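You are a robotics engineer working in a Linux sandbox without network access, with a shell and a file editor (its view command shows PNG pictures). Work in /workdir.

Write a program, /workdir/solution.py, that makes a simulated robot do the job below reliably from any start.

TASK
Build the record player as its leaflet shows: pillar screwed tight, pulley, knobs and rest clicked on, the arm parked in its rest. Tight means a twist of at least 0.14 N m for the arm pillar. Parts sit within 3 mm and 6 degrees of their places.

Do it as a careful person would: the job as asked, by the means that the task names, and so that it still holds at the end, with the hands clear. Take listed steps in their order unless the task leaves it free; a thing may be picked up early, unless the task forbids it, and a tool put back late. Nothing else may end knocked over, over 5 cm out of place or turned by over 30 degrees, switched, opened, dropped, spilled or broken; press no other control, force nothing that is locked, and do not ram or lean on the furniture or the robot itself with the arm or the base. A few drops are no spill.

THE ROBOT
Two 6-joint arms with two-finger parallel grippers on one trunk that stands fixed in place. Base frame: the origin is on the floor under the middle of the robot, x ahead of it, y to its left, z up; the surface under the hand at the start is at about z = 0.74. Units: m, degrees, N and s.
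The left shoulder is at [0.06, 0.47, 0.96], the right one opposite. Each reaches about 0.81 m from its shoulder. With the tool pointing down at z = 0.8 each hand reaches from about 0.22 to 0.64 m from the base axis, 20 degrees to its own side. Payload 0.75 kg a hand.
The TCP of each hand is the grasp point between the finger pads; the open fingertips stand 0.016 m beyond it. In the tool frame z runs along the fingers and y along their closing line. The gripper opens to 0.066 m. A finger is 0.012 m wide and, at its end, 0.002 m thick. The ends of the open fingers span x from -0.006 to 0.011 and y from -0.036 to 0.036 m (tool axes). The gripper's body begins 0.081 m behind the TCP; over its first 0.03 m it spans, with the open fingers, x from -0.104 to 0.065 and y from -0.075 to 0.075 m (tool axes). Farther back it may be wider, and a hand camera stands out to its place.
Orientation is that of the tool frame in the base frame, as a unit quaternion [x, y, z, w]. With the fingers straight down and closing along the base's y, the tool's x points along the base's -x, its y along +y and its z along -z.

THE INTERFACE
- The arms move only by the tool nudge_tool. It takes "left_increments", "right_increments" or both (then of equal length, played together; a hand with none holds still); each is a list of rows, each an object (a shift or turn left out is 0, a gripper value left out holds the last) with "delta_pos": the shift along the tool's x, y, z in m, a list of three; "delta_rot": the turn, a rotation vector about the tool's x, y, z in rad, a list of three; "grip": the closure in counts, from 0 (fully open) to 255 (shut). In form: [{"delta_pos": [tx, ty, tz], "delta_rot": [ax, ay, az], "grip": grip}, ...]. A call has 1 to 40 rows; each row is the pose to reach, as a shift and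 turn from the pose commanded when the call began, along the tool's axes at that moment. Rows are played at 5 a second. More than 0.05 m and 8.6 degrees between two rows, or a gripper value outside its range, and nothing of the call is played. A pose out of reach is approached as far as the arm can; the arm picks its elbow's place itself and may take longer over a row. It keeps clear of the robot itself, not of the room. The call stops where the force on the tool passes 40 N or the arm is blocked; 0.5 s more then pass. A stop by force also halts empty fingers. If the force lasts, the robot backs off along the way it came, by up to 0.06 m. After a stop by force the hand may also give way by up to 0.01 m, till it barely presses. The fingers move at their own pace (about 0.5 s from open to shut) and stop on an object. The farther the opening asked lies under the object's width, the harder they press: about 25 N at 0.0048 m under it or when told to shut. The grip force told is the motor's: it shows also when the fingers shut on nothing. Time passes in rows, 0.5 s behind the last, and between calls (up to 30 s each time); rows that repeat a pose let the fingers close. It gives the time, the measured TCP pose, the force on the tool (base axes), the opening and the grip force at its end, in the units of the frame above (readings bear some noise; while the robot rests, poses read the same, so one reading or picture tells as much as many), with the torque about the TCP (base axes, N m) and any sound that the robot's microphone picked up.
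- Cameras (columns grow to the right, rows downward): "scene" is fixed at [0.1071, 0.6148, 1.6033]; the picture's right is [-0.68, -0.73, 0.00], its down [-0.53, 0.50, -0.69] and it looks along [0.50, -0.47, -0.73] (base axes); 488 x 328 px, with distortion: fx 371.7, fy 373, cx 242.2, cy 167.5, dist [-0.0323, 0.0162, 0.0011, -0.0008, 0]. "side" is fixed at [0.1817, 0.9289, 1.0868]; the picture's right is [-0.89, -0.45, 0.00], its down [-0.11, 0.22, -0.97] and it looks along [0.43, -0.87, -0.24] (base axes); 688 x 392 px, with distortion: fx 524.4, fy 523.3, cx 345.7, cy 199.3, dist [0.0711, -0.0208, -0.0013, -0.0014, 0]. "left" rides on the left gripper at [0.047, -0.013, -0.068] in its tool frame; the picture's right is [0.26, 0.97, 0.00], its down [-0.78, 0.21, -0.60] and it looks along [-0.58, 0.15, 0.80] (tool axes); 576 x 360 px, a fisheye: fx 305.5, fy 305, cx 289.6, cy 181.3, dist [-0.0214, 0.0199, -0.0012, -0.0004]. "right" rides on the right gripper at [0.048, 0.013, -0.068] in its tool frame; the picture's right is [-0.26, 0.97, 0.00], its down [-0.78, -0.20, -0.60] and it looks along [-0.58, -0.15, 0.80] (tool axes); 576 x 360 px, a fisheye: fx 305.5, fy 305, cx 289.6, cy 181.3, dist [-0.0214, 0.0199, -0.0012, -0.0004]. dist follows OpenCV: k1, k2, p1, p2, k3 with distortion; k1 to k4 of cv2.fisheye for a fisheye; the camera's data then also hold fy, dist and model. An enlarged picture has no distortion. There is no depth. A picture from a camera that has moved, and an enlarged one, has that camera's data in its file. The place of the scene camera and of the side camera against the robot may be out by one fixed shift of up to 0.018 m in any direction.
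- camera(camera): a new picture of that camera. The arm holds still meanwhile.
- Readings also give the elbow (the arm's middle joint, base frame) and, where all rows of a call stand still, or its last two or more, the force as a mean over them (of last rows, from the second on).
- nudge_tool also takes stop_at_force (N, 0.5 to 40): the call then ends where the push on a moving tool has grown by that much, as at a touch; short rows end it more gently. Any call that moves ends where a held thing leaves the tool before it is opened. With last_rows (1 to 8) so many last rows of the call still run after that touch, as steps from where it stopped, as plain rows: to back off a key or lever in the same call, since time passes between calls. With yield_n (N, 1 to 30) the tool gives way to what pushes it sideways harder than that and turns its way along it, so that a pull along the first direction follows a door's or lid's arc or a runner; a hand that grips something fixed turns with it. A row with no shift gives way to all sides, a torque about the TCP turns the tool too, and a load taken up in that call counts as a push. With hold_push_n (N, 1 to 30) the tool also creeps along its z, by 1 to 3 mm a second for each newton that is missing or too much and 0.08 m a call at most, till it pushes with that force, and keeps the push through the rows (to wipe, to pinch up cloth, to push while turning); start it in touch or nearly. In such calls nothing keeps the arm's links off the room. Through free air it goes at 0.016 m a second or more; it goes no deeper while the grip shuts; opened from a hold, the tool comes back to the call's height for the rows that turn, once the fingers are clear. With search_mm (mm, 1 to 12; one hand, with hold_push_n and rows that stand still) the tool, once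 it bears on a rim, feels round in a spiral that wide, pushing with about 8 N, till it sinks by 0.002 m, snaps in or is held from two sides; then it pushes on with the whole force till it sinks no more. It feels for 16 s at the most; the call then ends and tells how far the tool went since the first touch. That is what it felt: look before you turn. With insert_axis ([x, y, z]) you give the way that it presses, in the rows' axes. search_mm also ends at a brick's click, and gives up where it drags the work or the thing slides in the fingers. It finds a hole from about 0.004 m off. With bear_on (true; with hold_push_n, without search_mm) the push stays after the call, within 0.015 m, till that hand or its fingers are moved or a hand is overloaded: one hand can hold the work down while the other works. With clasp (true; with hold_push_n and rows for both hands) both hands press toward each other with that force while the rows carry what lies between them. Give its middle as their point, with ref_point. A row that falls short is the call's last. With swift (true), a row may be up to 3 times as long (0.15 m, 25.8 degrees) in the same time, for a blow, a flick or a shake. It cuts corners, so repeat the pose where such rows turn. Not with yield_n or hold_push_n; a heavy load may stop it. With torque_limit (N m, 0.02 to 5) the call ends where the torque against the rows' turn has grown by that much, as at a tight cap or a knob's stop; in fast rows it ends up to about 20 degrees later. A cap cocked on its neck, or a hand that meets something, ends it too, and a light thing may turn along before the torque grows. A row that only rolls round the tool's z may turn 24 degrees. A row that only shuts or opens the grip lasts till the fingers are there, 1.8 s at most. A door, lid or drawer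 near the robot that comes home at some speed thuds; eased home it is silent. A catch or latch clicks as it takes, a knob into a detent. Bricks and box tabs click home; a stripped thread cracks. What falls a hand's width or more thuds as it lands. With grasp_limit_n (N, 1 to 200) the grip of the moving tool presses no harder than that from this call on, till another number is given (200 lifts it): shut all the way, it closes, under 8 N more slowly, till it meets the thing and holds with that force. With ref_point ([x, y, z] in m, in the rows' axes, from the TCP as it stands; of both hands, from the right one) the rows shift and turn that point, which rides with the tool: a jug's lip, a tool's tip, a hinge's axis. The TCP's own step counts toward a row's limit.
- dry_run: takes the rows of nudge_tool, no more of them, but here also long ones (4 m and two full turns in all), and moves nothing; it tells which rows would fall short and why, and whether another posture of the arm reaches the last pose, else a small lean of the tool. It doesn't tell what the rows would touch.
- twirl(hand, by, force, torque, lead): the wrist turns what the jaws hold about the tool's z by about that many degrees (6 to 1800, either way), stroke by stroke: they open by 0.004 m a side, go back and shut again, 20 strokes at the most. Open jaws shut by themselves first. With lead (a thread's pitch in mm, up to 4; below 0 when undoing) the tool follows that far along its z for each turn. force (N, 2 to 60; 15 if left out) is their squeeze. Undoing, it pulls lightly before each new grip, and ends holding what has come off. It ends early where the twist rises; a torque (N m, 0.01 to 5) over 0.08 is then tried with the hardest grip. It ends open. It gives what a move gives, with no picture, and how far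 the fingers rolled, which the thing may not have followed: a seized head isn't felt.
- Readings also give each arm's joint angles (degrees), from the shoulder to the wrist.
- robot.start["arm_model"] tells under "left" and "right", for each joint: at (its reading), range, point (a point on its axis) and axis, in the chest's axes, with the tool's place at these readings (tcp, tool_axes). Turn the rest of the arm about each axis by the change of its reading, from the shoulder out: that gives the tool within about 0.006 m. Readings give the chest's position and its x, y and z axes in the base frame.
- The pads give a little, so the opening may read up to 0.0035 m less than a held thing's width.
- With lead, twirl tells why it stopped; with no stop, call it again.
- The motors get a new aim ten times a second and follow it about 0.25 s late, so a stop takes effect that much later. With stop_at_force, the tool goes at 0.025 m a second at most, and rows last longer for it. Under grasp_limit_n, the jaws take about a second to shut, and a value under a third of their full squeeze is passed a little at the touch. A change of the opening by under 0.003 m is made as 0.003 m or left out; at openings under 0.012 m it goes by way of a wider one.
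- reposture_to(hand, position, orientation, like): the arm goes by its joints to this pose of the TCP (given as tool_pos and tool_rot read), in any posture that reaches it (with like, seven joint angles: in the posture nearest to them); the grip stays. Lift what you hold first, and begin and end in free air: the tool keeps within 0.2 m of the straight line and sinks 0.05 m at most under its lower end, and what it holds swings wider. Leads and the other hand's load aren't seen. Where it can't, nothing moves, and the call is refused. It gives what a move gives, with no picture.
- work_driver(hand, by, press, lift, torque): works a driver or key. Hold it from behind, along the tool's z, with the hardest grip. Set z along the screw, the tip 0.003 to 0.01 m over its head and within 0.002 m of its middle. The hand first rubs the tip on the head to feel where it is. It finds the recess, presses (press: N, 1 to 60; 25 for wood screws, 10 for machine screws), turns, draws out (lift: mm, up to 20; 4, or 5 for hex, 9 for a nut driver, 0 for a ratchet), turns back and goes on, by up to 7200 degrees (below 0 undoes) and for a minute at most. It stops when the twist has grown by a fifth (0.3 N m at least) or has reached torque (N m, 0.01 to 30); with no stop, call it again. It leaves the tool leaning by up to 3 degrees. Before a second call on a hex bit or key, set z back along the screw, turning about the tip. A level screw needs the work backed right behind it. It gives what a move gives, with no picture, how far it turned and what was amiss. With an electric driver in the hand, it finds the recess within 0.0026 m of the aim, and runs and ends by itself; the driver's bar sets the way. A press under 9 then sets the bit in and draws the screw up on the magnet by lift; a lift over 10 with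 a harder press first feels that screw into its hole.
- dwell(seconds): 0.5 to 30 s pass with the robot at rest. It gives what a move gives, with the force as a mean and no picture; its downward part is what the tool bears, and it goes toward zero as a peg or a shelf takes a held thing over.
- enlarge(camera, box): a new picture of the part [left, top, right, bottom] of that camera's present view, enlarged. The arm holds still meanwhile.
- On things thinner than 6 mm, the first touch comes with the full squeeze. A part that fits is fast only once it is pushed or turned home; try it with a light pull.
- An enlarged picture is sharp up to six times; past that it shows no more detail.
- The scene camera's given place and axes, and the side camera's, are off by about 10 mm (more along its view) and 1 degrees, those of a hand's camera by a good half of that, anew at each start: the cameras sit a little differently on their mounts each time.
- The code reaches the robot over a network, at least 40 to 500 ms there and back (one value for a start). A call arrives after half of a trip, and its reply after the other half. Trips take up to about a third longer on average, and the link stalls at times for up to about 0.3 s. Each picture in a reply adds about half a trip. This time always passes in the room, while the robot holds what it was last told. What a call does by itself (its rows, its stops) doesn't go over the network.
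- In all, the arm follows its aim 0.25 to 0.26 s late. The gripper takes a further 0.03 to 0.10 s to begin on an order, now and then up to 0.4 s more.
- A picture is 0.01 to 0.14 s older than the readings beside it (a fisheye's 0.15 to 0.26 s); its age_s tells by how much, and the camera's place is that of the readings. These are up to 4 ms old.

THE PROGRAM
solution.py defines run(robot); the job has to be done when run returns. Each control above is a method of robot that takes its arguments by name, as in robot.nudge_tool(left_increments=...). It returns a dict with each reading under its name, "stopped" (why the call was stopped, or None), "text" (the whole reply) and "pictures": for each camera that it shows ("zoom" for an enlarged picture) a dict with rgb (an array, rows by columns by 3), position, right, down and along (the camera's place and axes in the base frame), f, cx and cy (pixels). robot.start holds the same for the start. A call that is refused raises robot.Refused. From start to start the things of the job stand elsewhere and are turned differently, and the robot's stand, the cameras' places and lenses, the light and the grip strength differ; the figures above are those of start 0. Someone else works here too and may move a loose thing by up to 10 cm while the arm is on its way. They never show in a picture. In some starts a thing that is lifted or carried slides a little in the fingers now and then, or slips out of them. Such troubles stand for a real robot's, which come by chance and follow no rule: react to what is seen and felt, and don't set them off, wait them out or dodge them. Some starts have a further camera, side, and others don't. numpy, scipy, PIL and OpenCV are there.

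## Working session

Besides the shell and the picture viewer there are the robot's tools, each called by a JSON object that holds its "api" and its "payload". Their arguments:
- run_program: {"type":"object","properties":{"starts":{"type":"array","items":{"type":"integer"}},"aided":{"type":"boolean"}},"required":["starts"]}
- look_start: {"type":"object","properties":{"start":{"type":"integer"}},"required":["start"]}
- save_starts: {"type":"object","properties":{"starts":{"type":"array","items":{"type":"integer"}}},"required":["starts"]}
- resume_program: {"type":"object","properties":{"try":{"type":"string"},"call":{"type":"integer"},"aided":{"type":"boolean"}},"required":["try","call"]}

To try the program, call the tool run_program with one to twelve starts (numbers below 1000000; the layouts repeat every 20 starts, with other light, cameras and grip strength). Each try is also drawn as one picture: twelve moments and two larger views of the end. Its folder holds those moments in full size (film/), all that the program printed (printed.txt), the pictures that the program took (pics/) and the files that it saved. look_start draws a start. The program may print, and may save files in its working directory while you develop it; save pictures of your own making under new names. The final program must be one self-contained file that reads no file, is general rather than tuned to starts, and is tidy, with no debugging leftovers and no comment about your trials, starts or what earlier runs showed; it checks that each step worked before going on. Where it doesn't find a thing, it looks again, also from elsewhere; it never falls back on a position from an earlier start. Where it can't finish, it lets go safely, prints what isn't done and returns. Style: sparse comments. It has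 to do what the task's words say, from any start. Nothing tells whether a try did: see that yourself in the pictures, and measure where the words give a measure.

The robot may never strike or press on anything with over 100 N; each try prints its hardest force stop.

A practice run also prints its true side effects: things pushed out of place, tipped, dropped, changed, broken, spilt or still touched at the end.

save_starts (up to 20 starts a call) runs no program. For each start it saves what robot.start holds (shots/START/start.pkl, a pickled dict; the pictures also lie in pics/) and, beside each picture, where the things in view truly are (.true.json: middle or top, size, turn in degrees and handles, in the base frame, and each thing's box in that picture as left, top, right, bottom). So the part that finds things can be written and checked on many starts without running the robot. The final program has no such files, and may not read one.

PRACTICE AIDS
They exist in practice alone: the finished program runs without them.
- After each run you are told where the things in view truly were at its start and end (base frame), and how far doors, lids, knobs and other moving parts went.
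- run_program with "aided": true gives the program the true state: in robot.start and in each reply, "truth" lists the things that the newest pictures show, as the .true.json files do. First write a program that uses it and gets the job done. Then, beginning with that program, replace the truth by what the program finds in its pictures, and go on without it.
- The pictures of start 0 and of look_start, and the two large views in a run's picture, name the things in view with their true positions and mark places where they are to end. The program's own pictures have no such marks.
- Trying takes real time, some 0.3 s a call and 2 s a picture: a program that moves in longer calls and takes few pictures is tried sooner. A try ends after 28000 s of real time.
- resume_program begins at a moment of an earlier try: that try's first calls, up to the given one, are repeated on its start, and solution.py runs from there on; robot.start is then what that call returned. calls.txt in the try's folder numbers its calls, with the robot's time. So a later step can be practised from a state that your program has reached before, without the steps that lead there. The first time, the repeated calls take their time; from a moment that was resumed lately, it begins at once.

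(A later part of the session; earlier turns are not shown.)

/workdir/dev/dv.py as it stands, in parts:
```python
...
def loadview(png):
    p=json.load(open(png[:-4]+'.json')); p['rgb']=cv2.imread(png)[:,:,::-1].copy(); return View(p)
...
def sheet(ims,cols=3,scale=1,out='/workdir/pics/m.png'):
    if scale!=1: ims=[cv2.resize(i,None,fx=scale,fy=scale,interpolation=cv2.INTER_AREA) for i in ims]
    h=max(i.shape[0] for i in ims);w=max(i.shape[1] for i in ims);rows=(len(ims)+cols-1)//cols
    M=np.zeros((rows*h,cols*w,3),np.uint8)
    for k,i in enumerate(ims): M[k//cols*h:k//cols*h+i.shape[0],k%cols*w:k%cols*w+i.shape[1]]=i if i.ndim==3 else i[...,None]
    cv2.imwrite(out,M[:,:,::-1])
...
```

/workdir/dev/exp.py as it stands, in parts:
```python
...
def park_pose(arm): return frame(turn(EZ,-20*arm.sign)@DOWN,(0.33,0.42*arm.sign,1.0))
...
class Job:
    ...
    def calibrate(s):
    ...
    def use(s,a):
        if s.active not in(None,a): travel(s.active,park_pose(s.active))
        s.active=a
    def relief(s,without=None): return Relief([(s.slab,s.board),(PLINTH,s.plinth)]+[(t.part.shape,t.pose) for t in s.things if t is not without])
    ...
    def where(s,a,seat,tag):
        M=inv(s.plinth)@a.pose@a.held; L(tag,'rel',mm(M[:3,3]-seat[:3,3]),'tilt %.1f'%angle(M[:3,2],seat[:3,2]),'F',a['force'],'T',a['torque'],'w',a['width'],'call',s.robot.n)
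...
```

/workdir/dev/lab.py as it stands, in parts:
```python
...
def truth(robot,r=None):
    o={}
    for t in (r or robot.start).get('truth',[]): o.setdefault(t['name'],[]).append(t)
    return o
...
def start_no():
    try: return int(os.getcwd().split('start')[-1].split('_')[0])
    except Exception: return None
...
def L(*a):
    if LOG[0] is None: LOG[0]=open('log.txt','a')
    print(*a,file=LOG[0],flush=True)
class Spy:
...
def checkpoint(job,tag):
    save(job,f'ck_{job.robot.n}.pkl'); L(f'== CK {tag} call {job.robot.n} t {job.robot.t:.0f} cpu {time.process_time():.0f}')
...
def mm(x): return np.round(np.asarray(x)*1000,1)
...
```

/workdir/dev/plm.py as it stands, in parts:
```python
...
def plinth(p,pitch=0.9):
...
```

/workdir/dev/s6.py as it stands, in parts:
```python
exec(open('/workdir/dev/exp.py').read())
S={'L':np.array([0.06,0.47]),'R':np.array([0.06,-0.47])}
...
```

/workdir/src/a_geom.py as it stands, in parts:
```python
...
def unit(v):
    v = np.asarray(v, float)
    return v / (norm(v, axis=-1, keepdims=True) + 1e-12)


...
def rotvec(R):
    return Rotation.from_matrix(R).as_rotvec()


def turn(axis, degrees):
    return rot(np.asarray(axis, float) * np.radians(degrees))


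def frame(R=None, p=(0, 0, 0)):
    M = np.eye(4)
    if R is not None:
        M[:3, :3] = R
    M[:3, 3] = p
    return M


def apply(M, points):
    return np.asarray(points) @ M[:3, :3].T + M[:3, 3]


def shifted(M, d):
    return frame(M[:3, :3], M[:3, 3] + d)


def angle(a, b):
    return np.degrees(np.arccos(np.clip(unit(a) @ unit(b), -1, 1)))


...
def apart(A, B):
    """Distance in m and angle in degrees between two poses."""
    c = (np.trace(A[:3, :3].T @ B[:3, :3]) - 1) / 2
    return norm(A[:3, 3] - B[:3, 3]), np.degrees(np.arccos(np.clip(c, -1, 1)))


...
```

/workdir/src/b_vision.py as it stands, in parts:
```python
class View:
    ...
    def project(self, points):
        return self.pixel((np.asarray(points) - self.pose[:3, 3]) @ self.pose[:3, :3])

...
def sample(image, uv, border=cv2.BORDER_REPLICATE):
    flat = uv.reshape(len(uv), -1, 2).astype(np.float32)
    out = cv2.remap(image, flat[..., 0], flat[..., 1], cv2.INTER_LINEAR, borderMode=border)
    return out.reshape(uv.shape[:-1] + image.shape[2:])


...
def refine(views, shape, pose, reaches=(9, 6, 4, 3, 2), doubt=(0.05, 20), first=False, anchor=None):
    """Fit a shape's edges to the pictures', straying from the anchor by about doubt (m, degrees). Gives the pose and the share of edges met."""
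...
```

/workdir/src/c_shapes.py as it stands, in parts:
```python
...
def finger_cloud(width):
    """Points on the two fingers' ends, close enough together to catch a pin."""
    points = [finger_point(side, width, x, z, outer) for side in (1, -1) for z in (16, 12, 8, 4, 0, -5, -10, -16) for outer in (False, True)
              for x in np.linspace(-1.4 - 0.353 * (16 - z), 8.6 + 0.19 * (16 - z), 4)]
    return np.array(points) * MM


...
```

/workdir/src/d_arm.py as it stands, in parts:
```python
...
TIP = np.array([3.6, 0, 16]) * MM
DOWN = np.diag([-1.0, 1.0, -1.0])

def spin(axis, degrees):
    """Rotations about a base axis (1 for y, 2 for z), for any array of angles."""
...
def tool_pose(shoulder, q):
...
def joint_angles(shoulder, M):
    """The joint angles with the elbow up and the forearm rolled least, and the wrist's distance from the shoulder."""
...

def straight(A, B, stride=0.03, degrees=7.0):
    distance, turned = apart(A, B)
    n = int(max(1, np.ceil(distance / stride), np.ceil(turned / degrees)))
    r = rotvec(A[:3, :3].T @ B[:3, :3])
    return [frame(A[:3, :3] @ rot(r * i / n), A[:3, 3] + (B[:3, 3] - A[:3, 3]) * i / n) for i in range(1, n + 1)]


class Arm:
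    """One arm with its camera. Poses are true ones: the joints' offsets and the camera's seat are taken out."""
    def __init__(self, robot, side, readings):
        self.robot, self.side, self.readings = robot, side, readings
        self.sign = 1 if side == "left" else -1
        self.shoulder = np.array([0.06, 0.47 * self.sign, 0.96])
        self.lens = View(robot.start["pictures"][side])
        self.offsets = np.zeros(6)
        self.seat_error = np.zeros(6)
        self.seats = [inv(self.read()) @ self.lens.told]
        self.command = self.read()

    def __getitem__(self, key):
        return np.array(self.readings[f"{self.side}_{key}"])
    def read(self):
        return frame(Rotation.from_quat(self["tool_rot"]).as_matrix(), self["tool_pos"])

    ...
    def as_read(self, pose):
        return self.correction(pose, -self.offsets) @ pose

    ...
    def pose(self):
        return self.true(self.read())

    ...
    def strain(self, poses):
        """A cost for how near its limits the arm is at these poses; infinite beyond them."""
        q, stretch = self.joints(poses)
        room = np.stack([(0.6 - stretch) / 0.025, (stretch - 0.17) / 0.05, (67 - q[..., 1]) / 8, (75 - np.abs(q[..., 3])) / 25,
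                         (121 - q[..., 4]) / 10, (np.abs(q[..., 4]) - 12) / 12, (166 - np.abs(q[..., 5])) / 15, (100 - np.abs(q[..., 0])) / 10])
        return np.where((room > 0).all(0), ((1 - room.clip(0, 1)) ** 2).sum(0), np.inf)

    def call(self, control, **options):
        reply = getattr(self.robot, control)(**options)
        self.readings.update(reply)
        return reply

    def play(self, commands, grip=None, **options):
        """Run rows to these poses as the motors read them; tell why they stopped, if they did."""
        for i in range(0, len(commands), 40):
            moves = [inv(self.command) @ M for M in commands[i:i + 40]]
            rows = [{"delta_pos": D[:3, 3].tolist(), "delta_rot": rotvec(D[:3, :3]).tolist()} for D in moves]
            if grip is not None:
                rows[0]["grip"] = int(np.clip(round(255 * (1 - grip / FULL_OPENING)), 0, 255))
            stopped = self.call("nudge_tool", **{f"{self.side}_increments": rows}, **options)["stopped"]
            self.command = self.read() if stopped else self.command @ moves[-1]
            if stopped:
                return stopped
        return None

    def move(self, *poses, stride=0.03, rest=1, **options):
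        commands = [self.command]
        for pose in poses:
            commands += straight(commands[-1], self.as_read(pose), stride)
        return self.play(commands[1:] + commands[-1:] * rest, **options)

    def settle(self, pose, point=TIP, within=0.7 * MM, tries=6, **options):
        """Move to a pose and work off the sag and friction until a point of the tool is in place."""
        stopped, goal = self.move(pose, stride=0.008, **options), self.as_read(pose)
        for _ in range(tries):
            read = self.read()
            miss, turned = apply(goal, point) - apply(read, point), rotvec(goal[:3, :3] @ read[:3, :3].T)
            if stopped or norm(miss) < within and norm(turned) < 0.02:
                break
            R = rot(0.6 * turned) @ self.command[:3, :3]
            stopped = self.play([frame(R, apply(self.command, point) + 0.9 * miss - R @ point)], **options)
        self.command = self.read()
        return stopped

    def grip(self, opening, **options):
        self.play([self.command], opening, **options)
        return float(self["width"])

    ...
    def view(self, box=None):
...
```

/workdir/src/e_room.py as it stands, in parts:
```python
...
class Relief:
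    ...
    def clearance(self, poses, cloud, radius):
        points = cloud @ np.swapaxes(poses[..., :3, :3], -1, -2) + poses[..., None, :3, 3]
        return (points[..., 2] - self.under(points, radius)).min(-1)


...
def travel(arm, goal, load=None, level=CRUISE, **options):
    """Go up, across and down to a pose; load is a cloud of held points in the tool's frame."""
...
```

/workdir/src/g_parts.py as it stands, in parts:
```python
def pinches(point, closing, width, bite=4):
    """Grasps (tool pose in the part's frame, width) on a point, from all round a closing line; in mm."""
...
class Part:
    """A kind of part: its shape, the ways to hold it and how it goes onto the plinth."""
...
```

View /workdir/pics/m.png

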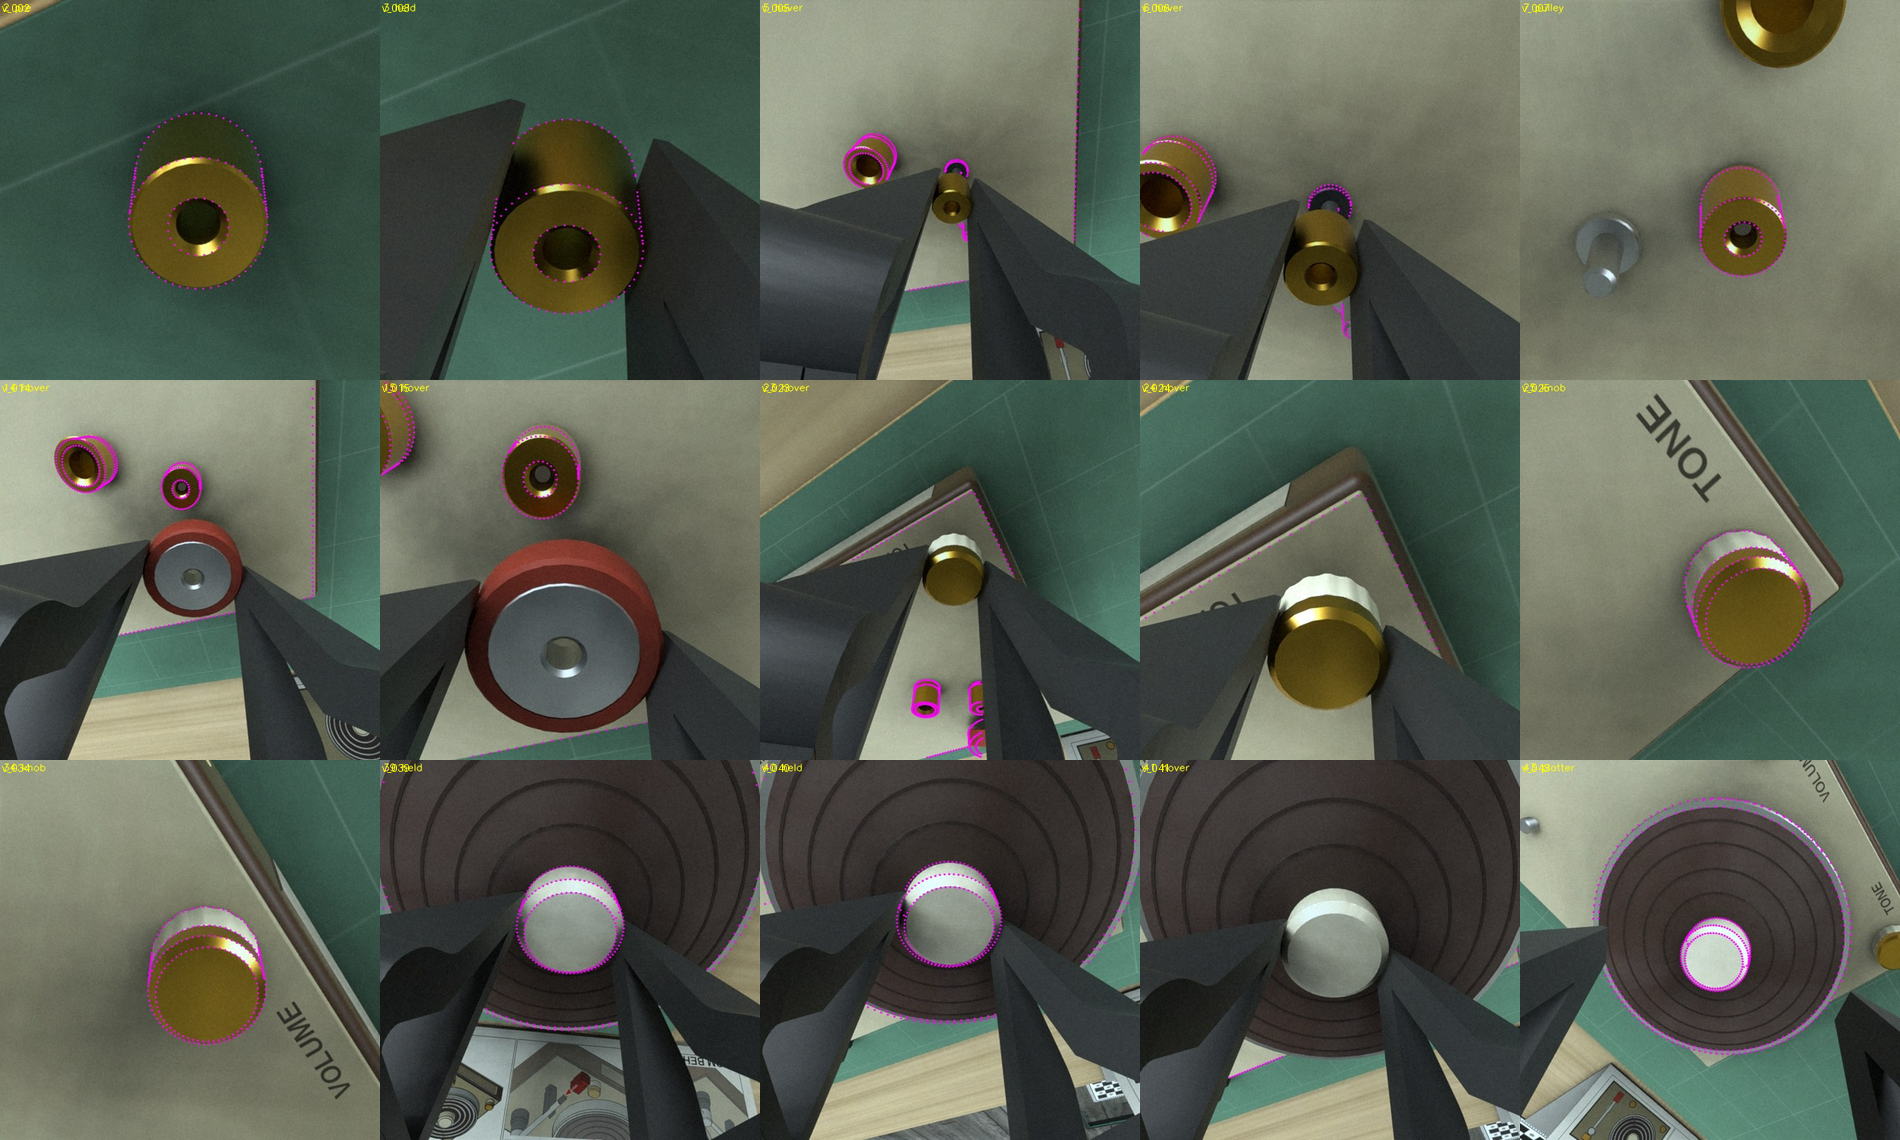

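```bash
cd /workdir; cat > dev/tx.py <<'EOF'
import sys,re
run,a,b=sys.argv[1],int(sys.argv[2]),int(sys.argv[3]); side=sys.argv[4] if len(sys.argv)>4 else None
for blk in open(f'/workdir/runs/{run}/texts.txt').read().split('--- ')[1:]:
    ls=blk.strip().split('\n'); n=int(ls[0].split()[0])
    if not a<=n<=b: continue
    s=side or ('right' if 'right' in ls[0] else 'left'); d={l.split(':')[0]:l.split(':',1)[1].strip() for l in ls[1:] if ':' in l}
    extra=[l for l in ls[1:] if not re.match(r'(left_|right_|chest|t:|truth|(left|right) joints allow)',l)]
    print(re.sub(r"_increments|'|nudge_tool",'',ls[0])[:60],d.get('t'),*[d.get(s+'_'+k,'') for k in('tool_pos','joint angles','force','width')],' '.join(extra)[:200])
EOF
python3 dev/tx.py 009_start16 92 112; grep -A22 -- '--- 104 ' runs/009_start16/texts.txt | cut -c1-200
```

```text
92  {left: 1} 161.9 [0.4296, 0.4475, 0.7708] [4.1, 24.8, 0.0, 117.3, -1.8, 36.2, 62.2] [-0.6, 0.3, 0.5] 0.0348 
93  {left: 5} 163.5 [0.4256, 0.4477, 0.7965] [4.1, 21.0, 0.0, 116.9, -1.7, 41.6, 62.0] [-0.6, -0.7, -3.0] 0.0348 
94 enlarge {camera: left, box: [205, 60, 369, 223]} None     3.22 times; it has an f, cx and cy of its own
95  {left: 21} 168.6 [0.5416, 0.1348, 0.8359] [34.9, 55.6, 0.0, 43.1, 0.0, 78.8, 3.1] [0.9, 0.2, 0.0] 0.0348 
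96  {left: 2} 169.6 [0.5415, 0.1349, 0.8356] [34.9, 55.6, 0.0, 43.1, 0.0, 78.8, 3.1] [1.3, -1.3, 1.5] 0.0348 
97  {left: 1} 170.4 [0.5371, 0.1359, 0.8247] [35.0, 55.7, 0.0, 45.0, 0.0, 77.6, 3.1] [8.8, -6.9, 0.1] 0.0348 
98  {left: 1} 171.2 [0.5354, 0.1373, 0.8262] [35.0, 55.7, 0.0, 44.8, 0.1, 78.4, 3.2] [5.3, -2.9, -3.2] 0.0348 
99  {left: 1} 172.1 [0.5352, 0.1373, 0.8273] [34.9, 55.6, 0.0, 44.6, 0.3, 78.7, 3.2] [2.1, -1.6, -3.5] 0.0348 
100  {left: 1} 172.9 [0.5365, 0.135, 0.835] [35.0, 55.4, 0.0, 43.5, 0.3, 79.5, 3.3] [5.2, -3.5, -1.5] 0.0348 
101 enlarge {camera: left, box: [209, 61, 372, 224]} None     3.25 times; it has an f, cx and cy of its own
102 enlarge {camera: left, box: [118, 0, 458, 310]} None     1.29 times; it has an f, cx and cy of its own
103 enlarge {camera: left, box: [196, 15, 390, 210]} None     2.55 times; it has an f, cx and cy of its own
104  {left: 2} 174.6 [0.5368, 0.1342, 0.8319] [35.1, 54.7, 0.0, 45.6, 0.3, 77.2, 3.3] [6.6, -4.9, 0.0] 0.0348 
105  {left: 1} 175.4 [0.5353, 0.1354, 0.83] [35.1, 54.4, 0.0, 46.5, 0.3, 76.8, 3.5] [5.8, -4.5, -1.6] 0.0348 
106  {left: 1} 176.3 [0.5356, 0.1354, 0.8302] [35.0, 54.4, 0.0, 46.5, 0.3, 76.7, 3.5] [5.9, -3.6, -1.9] 0.0348 
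107  {left: 1} 177.1 [0.5366, 0.1365, 0.8303] [34.9, 54.3, 0.0, 46.6, 0.3, 76.7, 3.5] [3.4, -3.1, -1.0] 0.0348 
108  {left: 1} 177.9 [0.5366, 0.1366, 0.8305] [34.9, 54.3, 0.0, 46.6, 0.3, 76.6, 3.5] [-1.6, 1.0, -1.5] 0.0348 
109  {left: 1} 178.8 [0.5369, 0.1357, 0.8336] [34.8, 54.3, 0.0, 46.1, 0.6, 77.1, 3.4] [-3.3, 1.3, -0.7] 0.0348 
110  {left: 1} 179.7 [0.5384, 0.1351, 0.8347] [34.8, 54.3, 0.0, 45.8, 0.6, 77.0, 3.3] [-2.0, 1.4, 0.9] 0.0348 
111  {left: 5, hold_push_n: 10, insert_axis: [0.003134732656 191.8 [0.548, 0.1296, 0.8236] [34.7, 56.7, 0.0, 43.4, 0.6, 75.3, 3.1] [-3.3, 1.7, -0.2] 0.0348 the left tool went since the first touch: [0.0069, -0.0038, -0.0067] stopped in row 5 (left hand): it sank and bears again, or is held from two sides; the commanded pose is now the measured one
112  {left: 5, hold_push_n: 25, insert_axis: [0.030974928728 193.7 [0.5535, 0.1259, 0.8201] [34.7, 57.1, 0.0, 43.4, 0.6, 73.1, 3.1] [-8.6, 6.2, 20.1] 0.0348 
--- 104 nudge_tool {'left_increments': 2}
t: 174.6
left_tool_pos: [0.5368, 0.1342, 0.8319]
left_tool_rot: [0.273, 0.962, -0.009, 0.02]
left_force: [6.6, -4.9, 0.0]
left_torque: [0.04, 0.06, 0.0]
left_width: 0.0348
left_gripper_force: 27.4
left_joint angles: [35.1, 54.7, 0.0, 45.6, 0.3, 77.2, 3.3]
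left_elbow: [0.2889, 0.3099, 1.0849]
right_tool_pos: [0.3248, -0.4271, 0.9974]
right_tool_rot: [-0.193, 0.981, -0.012, -0.014]
right_force: [-0.5, -0.9, -0.2]
right_torque: [-0.02, 0.0, -0.02]
right_width: 0.066
right_gripper_force: 0.1
right_joint angles: [10.2, -14.7, 0.0, 117.8, -1.4, 78.5, -11.8]
right_elbow: [0.042, -0.473, 1.2649]
left joints allow a turn about the tool's z of: [170.0, -170.0]
chest position: [0.0, 0.0, 0.96]
chest axes: [[1.0, 0.0, 0.0], [0.0, 1.0, 0.0], [0.0, 0.0, 1.0]]
--- 105 nudge_tool {'left_increments': 1}
t: 175.4
```

```bash
cd /workdir; cat > dev/s7.py <<'EOF'
exec(open('/workdir/dev/exp.py').read())
ims=[]
for i in (0,3,6,9,10,12,15,18):
    v=loadview(glob.glob(f'shots/{i}/pics/*scene.png')[0])
    x,y=np.meshgrid(np.arange(0.9,-0.05,-0.002),np.arange(0.7,-0.7,-0.002),indexing='ij')
    im=sample(v.rgb,v.project(np.dstack([x,y,0.74+0*x])),cv2.BORDER_CONSTANT).copy()
    for gx in (0.1,0.2,0.3,0.4): im[int((0.9-gx)/0.002),::4]=(255,0,255)
    im[::4,350]=(255,0,255); cv2.putText(im,str(i),(3,18),0,0.6,(255,255,0),2); ims.append(im)
sheet(ims,3,0.9)
EOF
python3 dev/s7.py
```

```text
(no output)
```

View /workdir/pics/m.png

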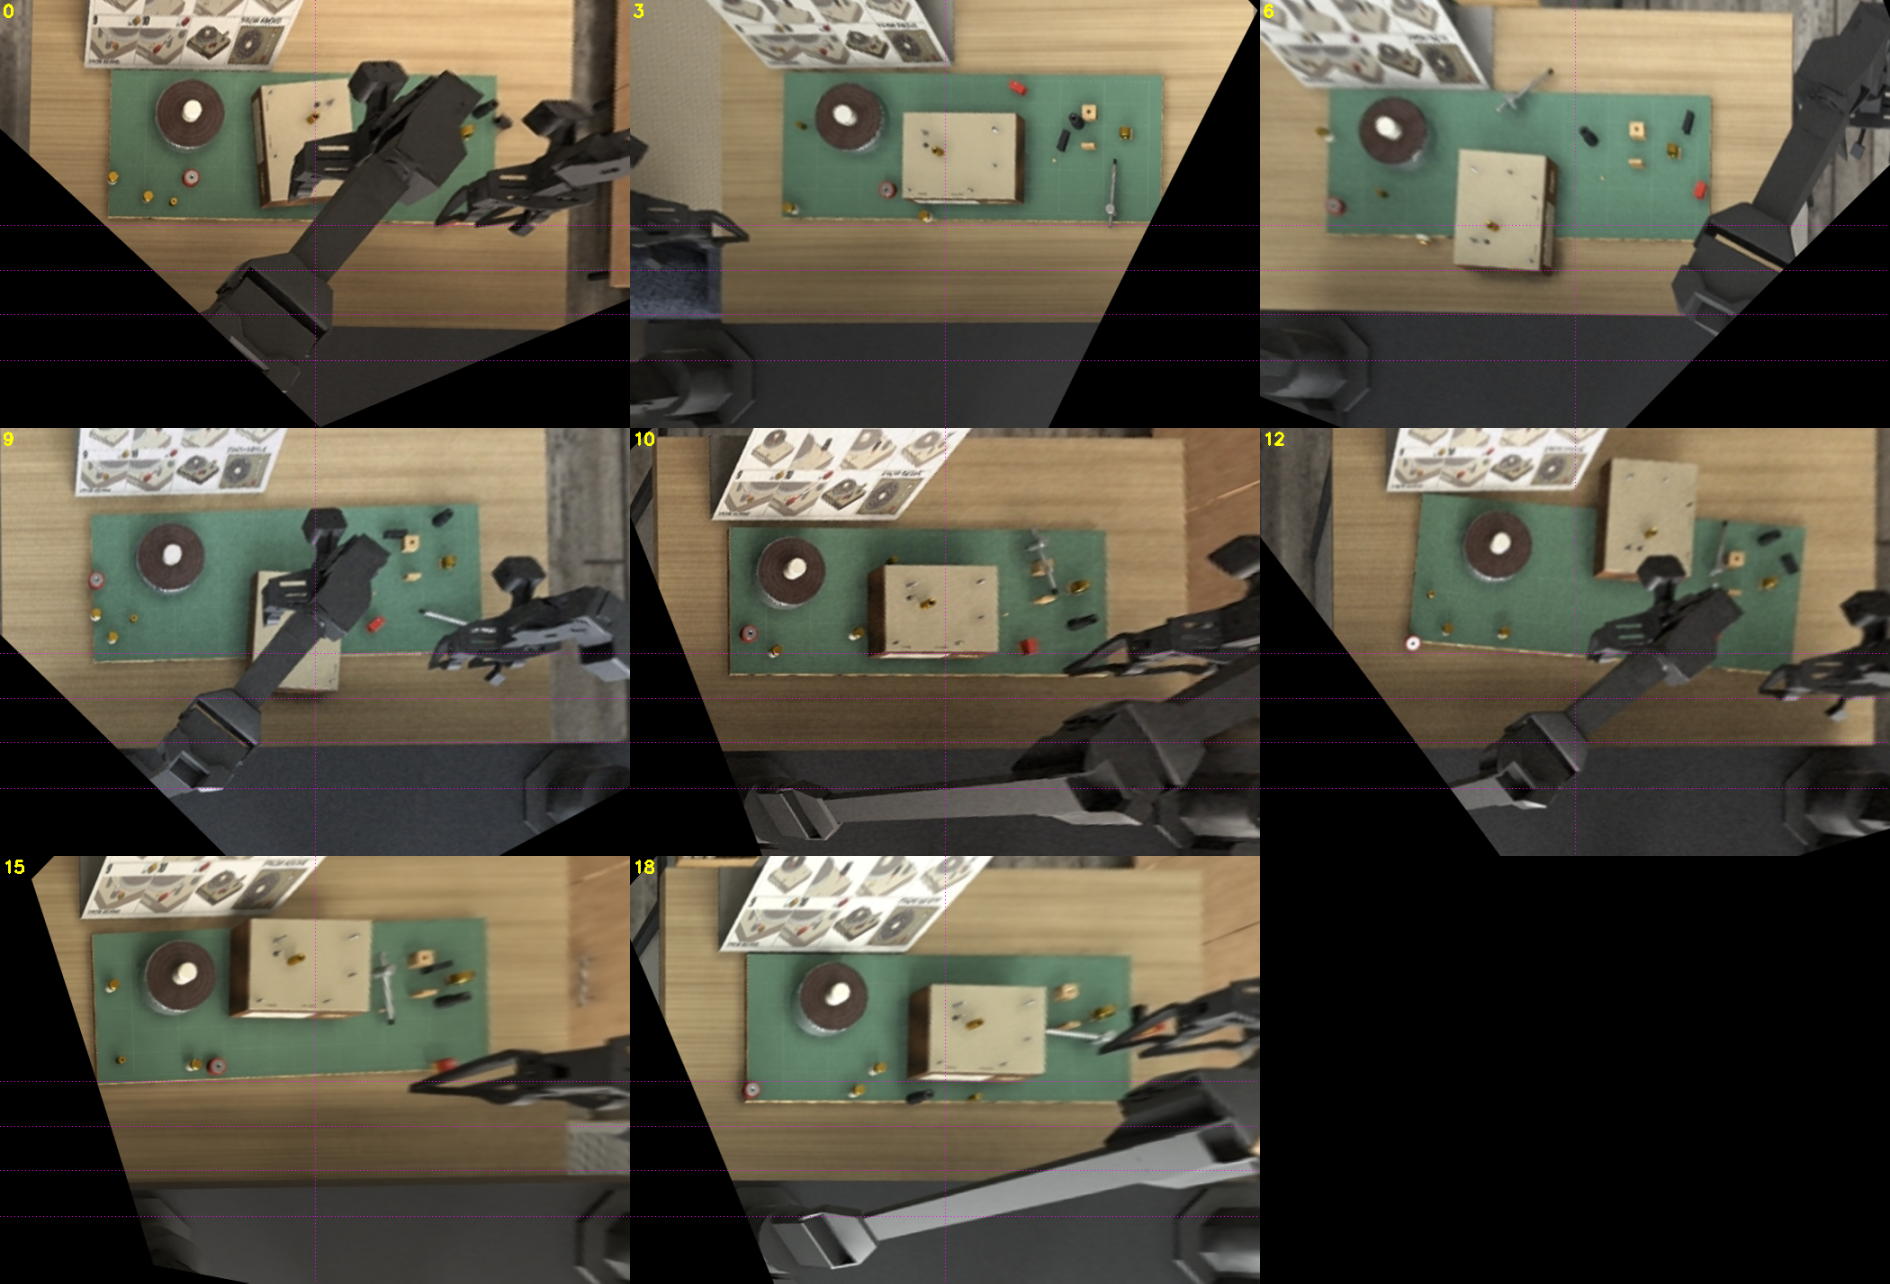

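```bash
cd /workdir; python3 - <<'EOF'
s=open('src/d_arm.py').read()
s=s.replace('''DOWN = np''','''STIFFNESS = np.array([43, 265, 227, 10.4, 37, 10.4])
BACKLASH = np.array([0.1, 0.55, 0.3, 0.2, 0.22, 0.15])
DOWN = np''')
s=s.replace('''def straight(A, B''','''def jacobian(shoulder, q, point):
    """How a point of the tool shifts and the tool turns for each radian of each joint."""
    here, there = tool_pose(shoulder, q), tool_pose(shoulder, q + np.degrees(1e-6) * np.eye(6))
    return np.array([np.r_[apply(M, point) - apply(here, point), rotvec(M[:3, :3] @ here[:3, :3].T)] for M in there]).T / 1e-6


def straight(A, B''')
s=s.replace('''        self.command = self.read()

    def __getitem__''','''        self.command, self.slack = self.read(), np.zeros(6)

    def __getitem__''')
s=s.replace('''            stopped = self.call("nudge_tool", **{f"{self.side}_increments": rows}, **options)["stopped"]
''','''            stopped = self.call("nudge_tool", **{f"{self.side}_increments": rows}, **options)["stopped"]
            for change in np.diff(joint_angles(self.shoulder, np.array([self.command] + commands[i:i + 40]))[0], axis=0):
                self.slack = np.clip(self.slack + change, -BACKLASH, BACKLASH)
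''')
a=s.index('    def settle('); b=s.index('    def grip(')
s=s[:a]+'''    def settle(self, pose, point=TIP, within=0.7 * MM, loose=EZ, tries=8, **options):
        """Move to a pose and work off the sag and friction until a point of the tool is in place; it may be twice as far off in the loose direction."""
        stopped, goal = self.move(pose, stride=0.008, **options), self.as_read(pose)
        scale = np.diag(np.repeat((1 / within, 1 / 0.02), 3))
        scale[:3, :3] -= 0.5 * np.outer(loose, loose) / within
        for _ in range(tries):
            read = self.read()
            miss = scale @ np.r_[apply(goal, point) - apply(read, point), rotvec(goal[:3, :3] @ read[:3, :3].T)]
            if stopped or norm(miss) < 1:
                break
            J = scale @ jacobian(self.shoulder, joint_angles(self.shoulder, read)[0], point) * np.radians(1)
            change = np.linalg.solve(J.T @ J + np.diag((2.5 * BACKLASH) ** 2), J.T @ miss)
            change += 0.75 * np.tanh(np.abs(change) / 0.08) ** 2 * (BACKLASH * np.sign(change) - self.slack)
            stopped = self.play([tool_pose(self.shoulder, joint_angles(self.shoulder, self.command)[0] + change)], **options)
        return stopped

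'''+s[b:]
open('src/d_arm.py','w').write(s)
EOF
cat > solution.py <<'EOF'
exec(open('/workdir/dev/exp.py').read())
def run(robot):
    robot=Spy(robot); j=Job(robot); j.calibrate(); checkpoint(j,'cal'); rec=[]
    op=Arm.play
    def play(a,c,*x,**k):
        r=op(a,c,*x,**k); rec.append((tag,a.side,a.command,a.read(),a['force'],a['torque'],a.slack.copy(),robot.last.get(a.side+'_mean force'),a['joint angles'])); return r
    Arm.play=play
    if start_no()==10:
        rng=np.random.default_rng(0)
        for a in j.arms.values():
            j.use(a)
            for i in range(10):
                tilt=rng.choice([0,0,25]); r=rng.uniform(0.35,0.585)+0.0034*tilt; h=-a.sign*rng.uniform(0,55); p=a.shoulder+turn(EZ,h)@(r,0,0); p[2]=0.86
                M=frame(spin(2,h)@spin(1,-tilt)@spin(2,rng.uniform(-60,60)*(tilt==0))@DOWN,p); tag='travel'; travel(a,shifted(M,0.025*EZ)); out=[]
                for k,N in enumerate((M,shifted(M,np.r_[rng.normal(size=2)*0.0015,-0.004]))):
                    n=robot.n; tag='settle'; a.settle(N); out.append('%d %s %.1f'%(robot.n-n,mm(apply(a.pose,TIP)-apply(N,TIP)),apart(a.pose,N)[1]))
                L(a.side,'%.2f'%r,tilt,*out)
        a=j.arms['left']; j.use(a); tag='x'
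        p=apply(j.plinth,(-0.06,-0.04,0.016)); M=frame(spin(2,-20)@DOWN,p); travel(a,shifted(M,0.02*EZ),grip=0); a.settle(shifted(M,-0.001*EZ)); q=joint_angles(a.shoulder,a.command)[0]; J=jacobian(a.shoulder,q,TIP)[:3]
        for F in [(0,0,-3),(0,0,-6),(0,0,-12),(0,0,-18),(0,0,-24),(4,0,-24),(0,4,-24),(-4,0,-24),(0,-4,-24),(0,0,-24),(0,0,-12),(0,0,0)]:
            tag='press'; C=tool_pose(a.shoulder,q+np.degrees(J.T@F/STIFFNESS)); st=a.play(straight(a.command,C,0.006)+[C]*3)
            v=a.view(WIDE); P,met=refine([v],PLINTH,j.plinth,(24,16,10,6,4,3,2)); L(F,st,robot.last.get('left_mean force'),a['force'],a['torque'],'read',mm(apply(a.pose,TIP)-apply(M,TIP)),'true',mm(apply(j.plinth@inv(P)@v.tool,TIP)-apply(M,TIP)),'%.2f'%met,np.degrees(rotvec((j.plinth@inv(P))[:3,:3])).round(1))
        travel(a,park_pose(a))
    else:
        tag='drag'; part=Part('plinth',PLINTH,sum([pinches((*BEARING,9),turn(EZ,h)@EX,16.4) for h in range(0,180,10)],[]),1,[np.eye(4)],0); best=None
        goal=np.array([0.345,0.0]) if start_no()==0 else np.array([0.39,-0.03]); d=np.r_[goal-j.plinth[:2,3],0]
        for a in j.arms.values():
            P=j.plinth@part.grasps; Q=P.copy(); Q[:,:3,3]+=d; cost=a.strain(P)+a.strain(Q)+2*(1+P[:,2,2])+np.where(P[:,2,2]<-0.7,0,np.inf)+np.where(j.relief().clearance(P,finger_cloud(0.026),0.002)>0.001,0,np.inf)
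            g=cost.argmin(); L(a.side,cost[g],angle(P[g,:3,2],-EZ))
            if best is None or cost[g]<best[0]: best=(cost[g],a,P[g])
        _,a,P=best
        travel(a,P@frame(None,(0,0,-0.03)),grip=0.028); a.settle(P); checkpoint(j,'grasp'); a.grip(0); a.grip(0); a.held=inv(a.pose)@j.plinth; pl=j.plinth; n=int(norm(d)/0.02)+1
        for i in range(n+1):
            M=a.as_read(shifted(P,d*i/n)); q=joint_angles(a.shoulder,M)[0]; J=jacobian(a.shoulder,q,TIP)[:3]; F=np.array([0,0,6])+3*unit(d)
            C=tool_pose(a.shoulder,q+np.degrees(J.T@F/STIFFNESS)); st=a.play(straight(a.command,C,0.005)+[C]*3); mf=robot.last.get(a.side+'_mean force')
            v=a.view(WIDE); t=robot.truth.get('player plinth')[0]; L(i,st,mm(a.pose[:3,3]-P[:3,3]-d*i/n),mf,a['torque'],a['width'],t['centre'],t['yaw'],t['tilt'],t['foot_top_z'])
        C=a.read(); a.play(straight(a.command,C,0.005)+[C]); a.grip(0.028); a.move(a.pose@frame(None,(0,0,-0.04))); travel(a,park_pose(a)); robot.camera(camera='scene'); L(robot.truth.get('player plinth'))
    pickle.dump(rec,open('rec.pkl','wb'))
EOF
```

```text
(no output)
```

{"api": "run_program", "payload": {"starts": [10,0,12], "aided": true}}

```text
start 10: the program ran to its end; ended at 413 s after 271 calls; force stops 3, the hardest at 44 N; side effects: none; picture: runs/010_start10/film.png
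truly, at the start (base frame, m): player plinth middle [0.483, 0.015, 0.779], turned -91.0 degrees; idler wheel middle [0.445, 0.408, 0.755], turned 88.0 degrees; turntable platter middle [0.576, 0.322, 0.77], turned 21.0 degrees; tone arm middle [0.599, -0.243, 0.764], turned -68.0 degrees; balance weight middle [0.545, -0.335, 0.762], turned -91.0 degrees; pickup head middle [0.411, -0.214, 0.759], turned -78.0 degrees; motor pulley middle [0.606, 0.085, 0.757], turned 34.0 degrees; arm pillar middle [0.463, -0.333, 0.766], turned 68.0 degrees; arm rest middle [0.368, -0.33, 0.757], turned -71.0 degrees; control knob middle [0.405, 0.351, 0.758], turned 163.0 degrees; control knob middle [0.444, 0.169, 0.758], turned 48.0 degrees; green work board middle [0.518, 0.015, 0.754], turned -91.0 degrees
truly, at the end (base frame, m): player plinth middle [0.483, 0.015, 0.779], turned -91.0 degrees; idler wheel middle [0.445, 0.408, 0.755], turned 88.0 degrees; turntable platter middle [0.576, 0.322, 0.77], turned 21.0 degrees; tone arm middle [0.599, -0.243, 0.764], turned -68.0 degrees; balance weight middle [0.545, -0.335, 0.762], turned -91.0 degrees; pickup head middle [0.411, -0.214, 0.759], turned -78.0 degrees; motor pulley middle [0.606, 0.085, 0.757], turned 34.0 degrees; arm pillar middle [0.463, -0.333, 0.766], turned 68.0 degrees; arm rest middle [0.368, -0.33, 0.757], turned -71.0 degrees; control knob middle [0.405, 0.351, 0.758], turned 163.0 degrees; control knob middle [0.444, 0.169, 0.758], turned 48.0 degrees

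start 0: the program ran to its end; ended at 138 s after 73 calls; force stops 0; side effects: none; picture: runs/010_start0/film.png
truly, at the start (base frame, m): player plinth middle [0.576, 0.053, 0.779], turned -174.0 degrees; idler wheel middle [0.507, 0.289, 0.755], turned 61.0 degrees; turntable platter middle [0.64, 0.3, 0.77], turned -90.0 degrees; tone arm middle [0.643, -0.248, 0.764], turned 100.0 degrees; balance weight middle [0.615, -0.31, 0.762], turned -90.0 degrees; pickup head middle [0.421, -0.281, 0.759], turned -164.0 degrees; motor pulley middle [0.452, 0.328, 0.757], turned 115.0 degrees; arm pillar middle [0.665, -0.347, 0.766], turned 151.0 degrees; arm rest middle [0.643, -0.398, 0.755], turned -90.0 degrees; control knob middle [0.462, 0.385, 0.758], turned -155.0 degrees; control knob middle [0.503, 0.463, 0.758], turned 14.0 degrees; green work board middle [0.585, 0.04, 0.754], turned -90.0 degrees
truly, at the end (base frame, m): player plinth middle [0.449, 0.028, 0.777], turned 168.0 degrees; idler wheel middle [0.507, 0.289, 0.755], turned 61.0 degrees; turntable platter middle [0.64, 0.3, 0.77], turned -90.0 degrees; tone arm middle [0.642, -0.248, 0.764], turned 100.0 degrees; balance weight middle [0.614, -0.31, 0.762], turned -90.0 degrees; pickup head middle [0.42, -0.281, 0.759], turned -164.0 degrees; motor pulley middle [0.452, 0.328, 0.757], turned 115.0 degrees; arm pillar middle [0.664, -0.347, 0.766], turned 151.0 degrees; arm rest middle [0.642, -0.398, 0.755], turned -90.0 degrees; control knob middle [0.462, 0.385, 0.758], turned -155.0 degrees; control knob middle [0.503, 0.463, 0.758], turned 14.0 degrees

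start 12: the program ran to its end; ended at 161 s after 75 calls; force stops 0; side effects: none; picture: runs/010_start12/film.png
truly, at the start (base frame, m): player plinth middle [0.672, -0.128, 0.777], turned -5.0 degrees; idler wheel middle [0.415, 0.375, 0.753], turned 46.0 degrees; turntable platter middle [0.623, 0.193, 0.77], turned -96.0 degrees; tone arm middle [0.603, -0.298, 0.76], turned 73.0 degrees; balance weight middle [0.539, -0.412, 0.762], turned -96.0 degrees; pickup head middle [0.413, -0.283, 0.759], turned 64.0 degrees; motor pulley middle [0.521, 0.336, 0.757], turned 74.0 degrees; arm pillar middle [0.637, -0.407, 0.766], turned -28.0 degrees; arm rest middle [0.581, -0.46, 0.757], turned -41.0 degrees; control knob middle [0.435, 0.173, 0.758], turned -101.0 degrees; control knob middle [0.443, 0.299, 0.758], turned 179.0 degrees; green work board middle [0.543, -0.061, 0.754], turned -96.0 degrees
truly, at the end (base frame, m): player plinth middle [0.624, -0.111, 0.778], turned -4.0 degrees; idler wheel middle [0.414, 0.375, 0.753], turned 46.0 degrees; turntable platter middle [0.623, 0.193, 0.77], turned -96.0 degrees; tone arm middle [0.603, -0.298, 0.76], turned 73.0 degrees; balance weight middle [0.539, -0.412, 0.762], turned -96.0 degrees; pickup head middle [0.413, -0.283, 0.759], turned 64.0 degrees; motor pulley middle [0.521, 0.336, 0.757], turned 74.0 degrees; arm pillar middle [0.636, -0.407, 0.766], turned -28.0 degrees; arm rest middle [0.581, -0.46, 0.757], turned -74.0 degrees; control knob middle [0.434, 0.173, 0.758], turned -101.0 degrees; control knob middle [0.443, 0.299, 0.758], turned 179.0 degrees
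```

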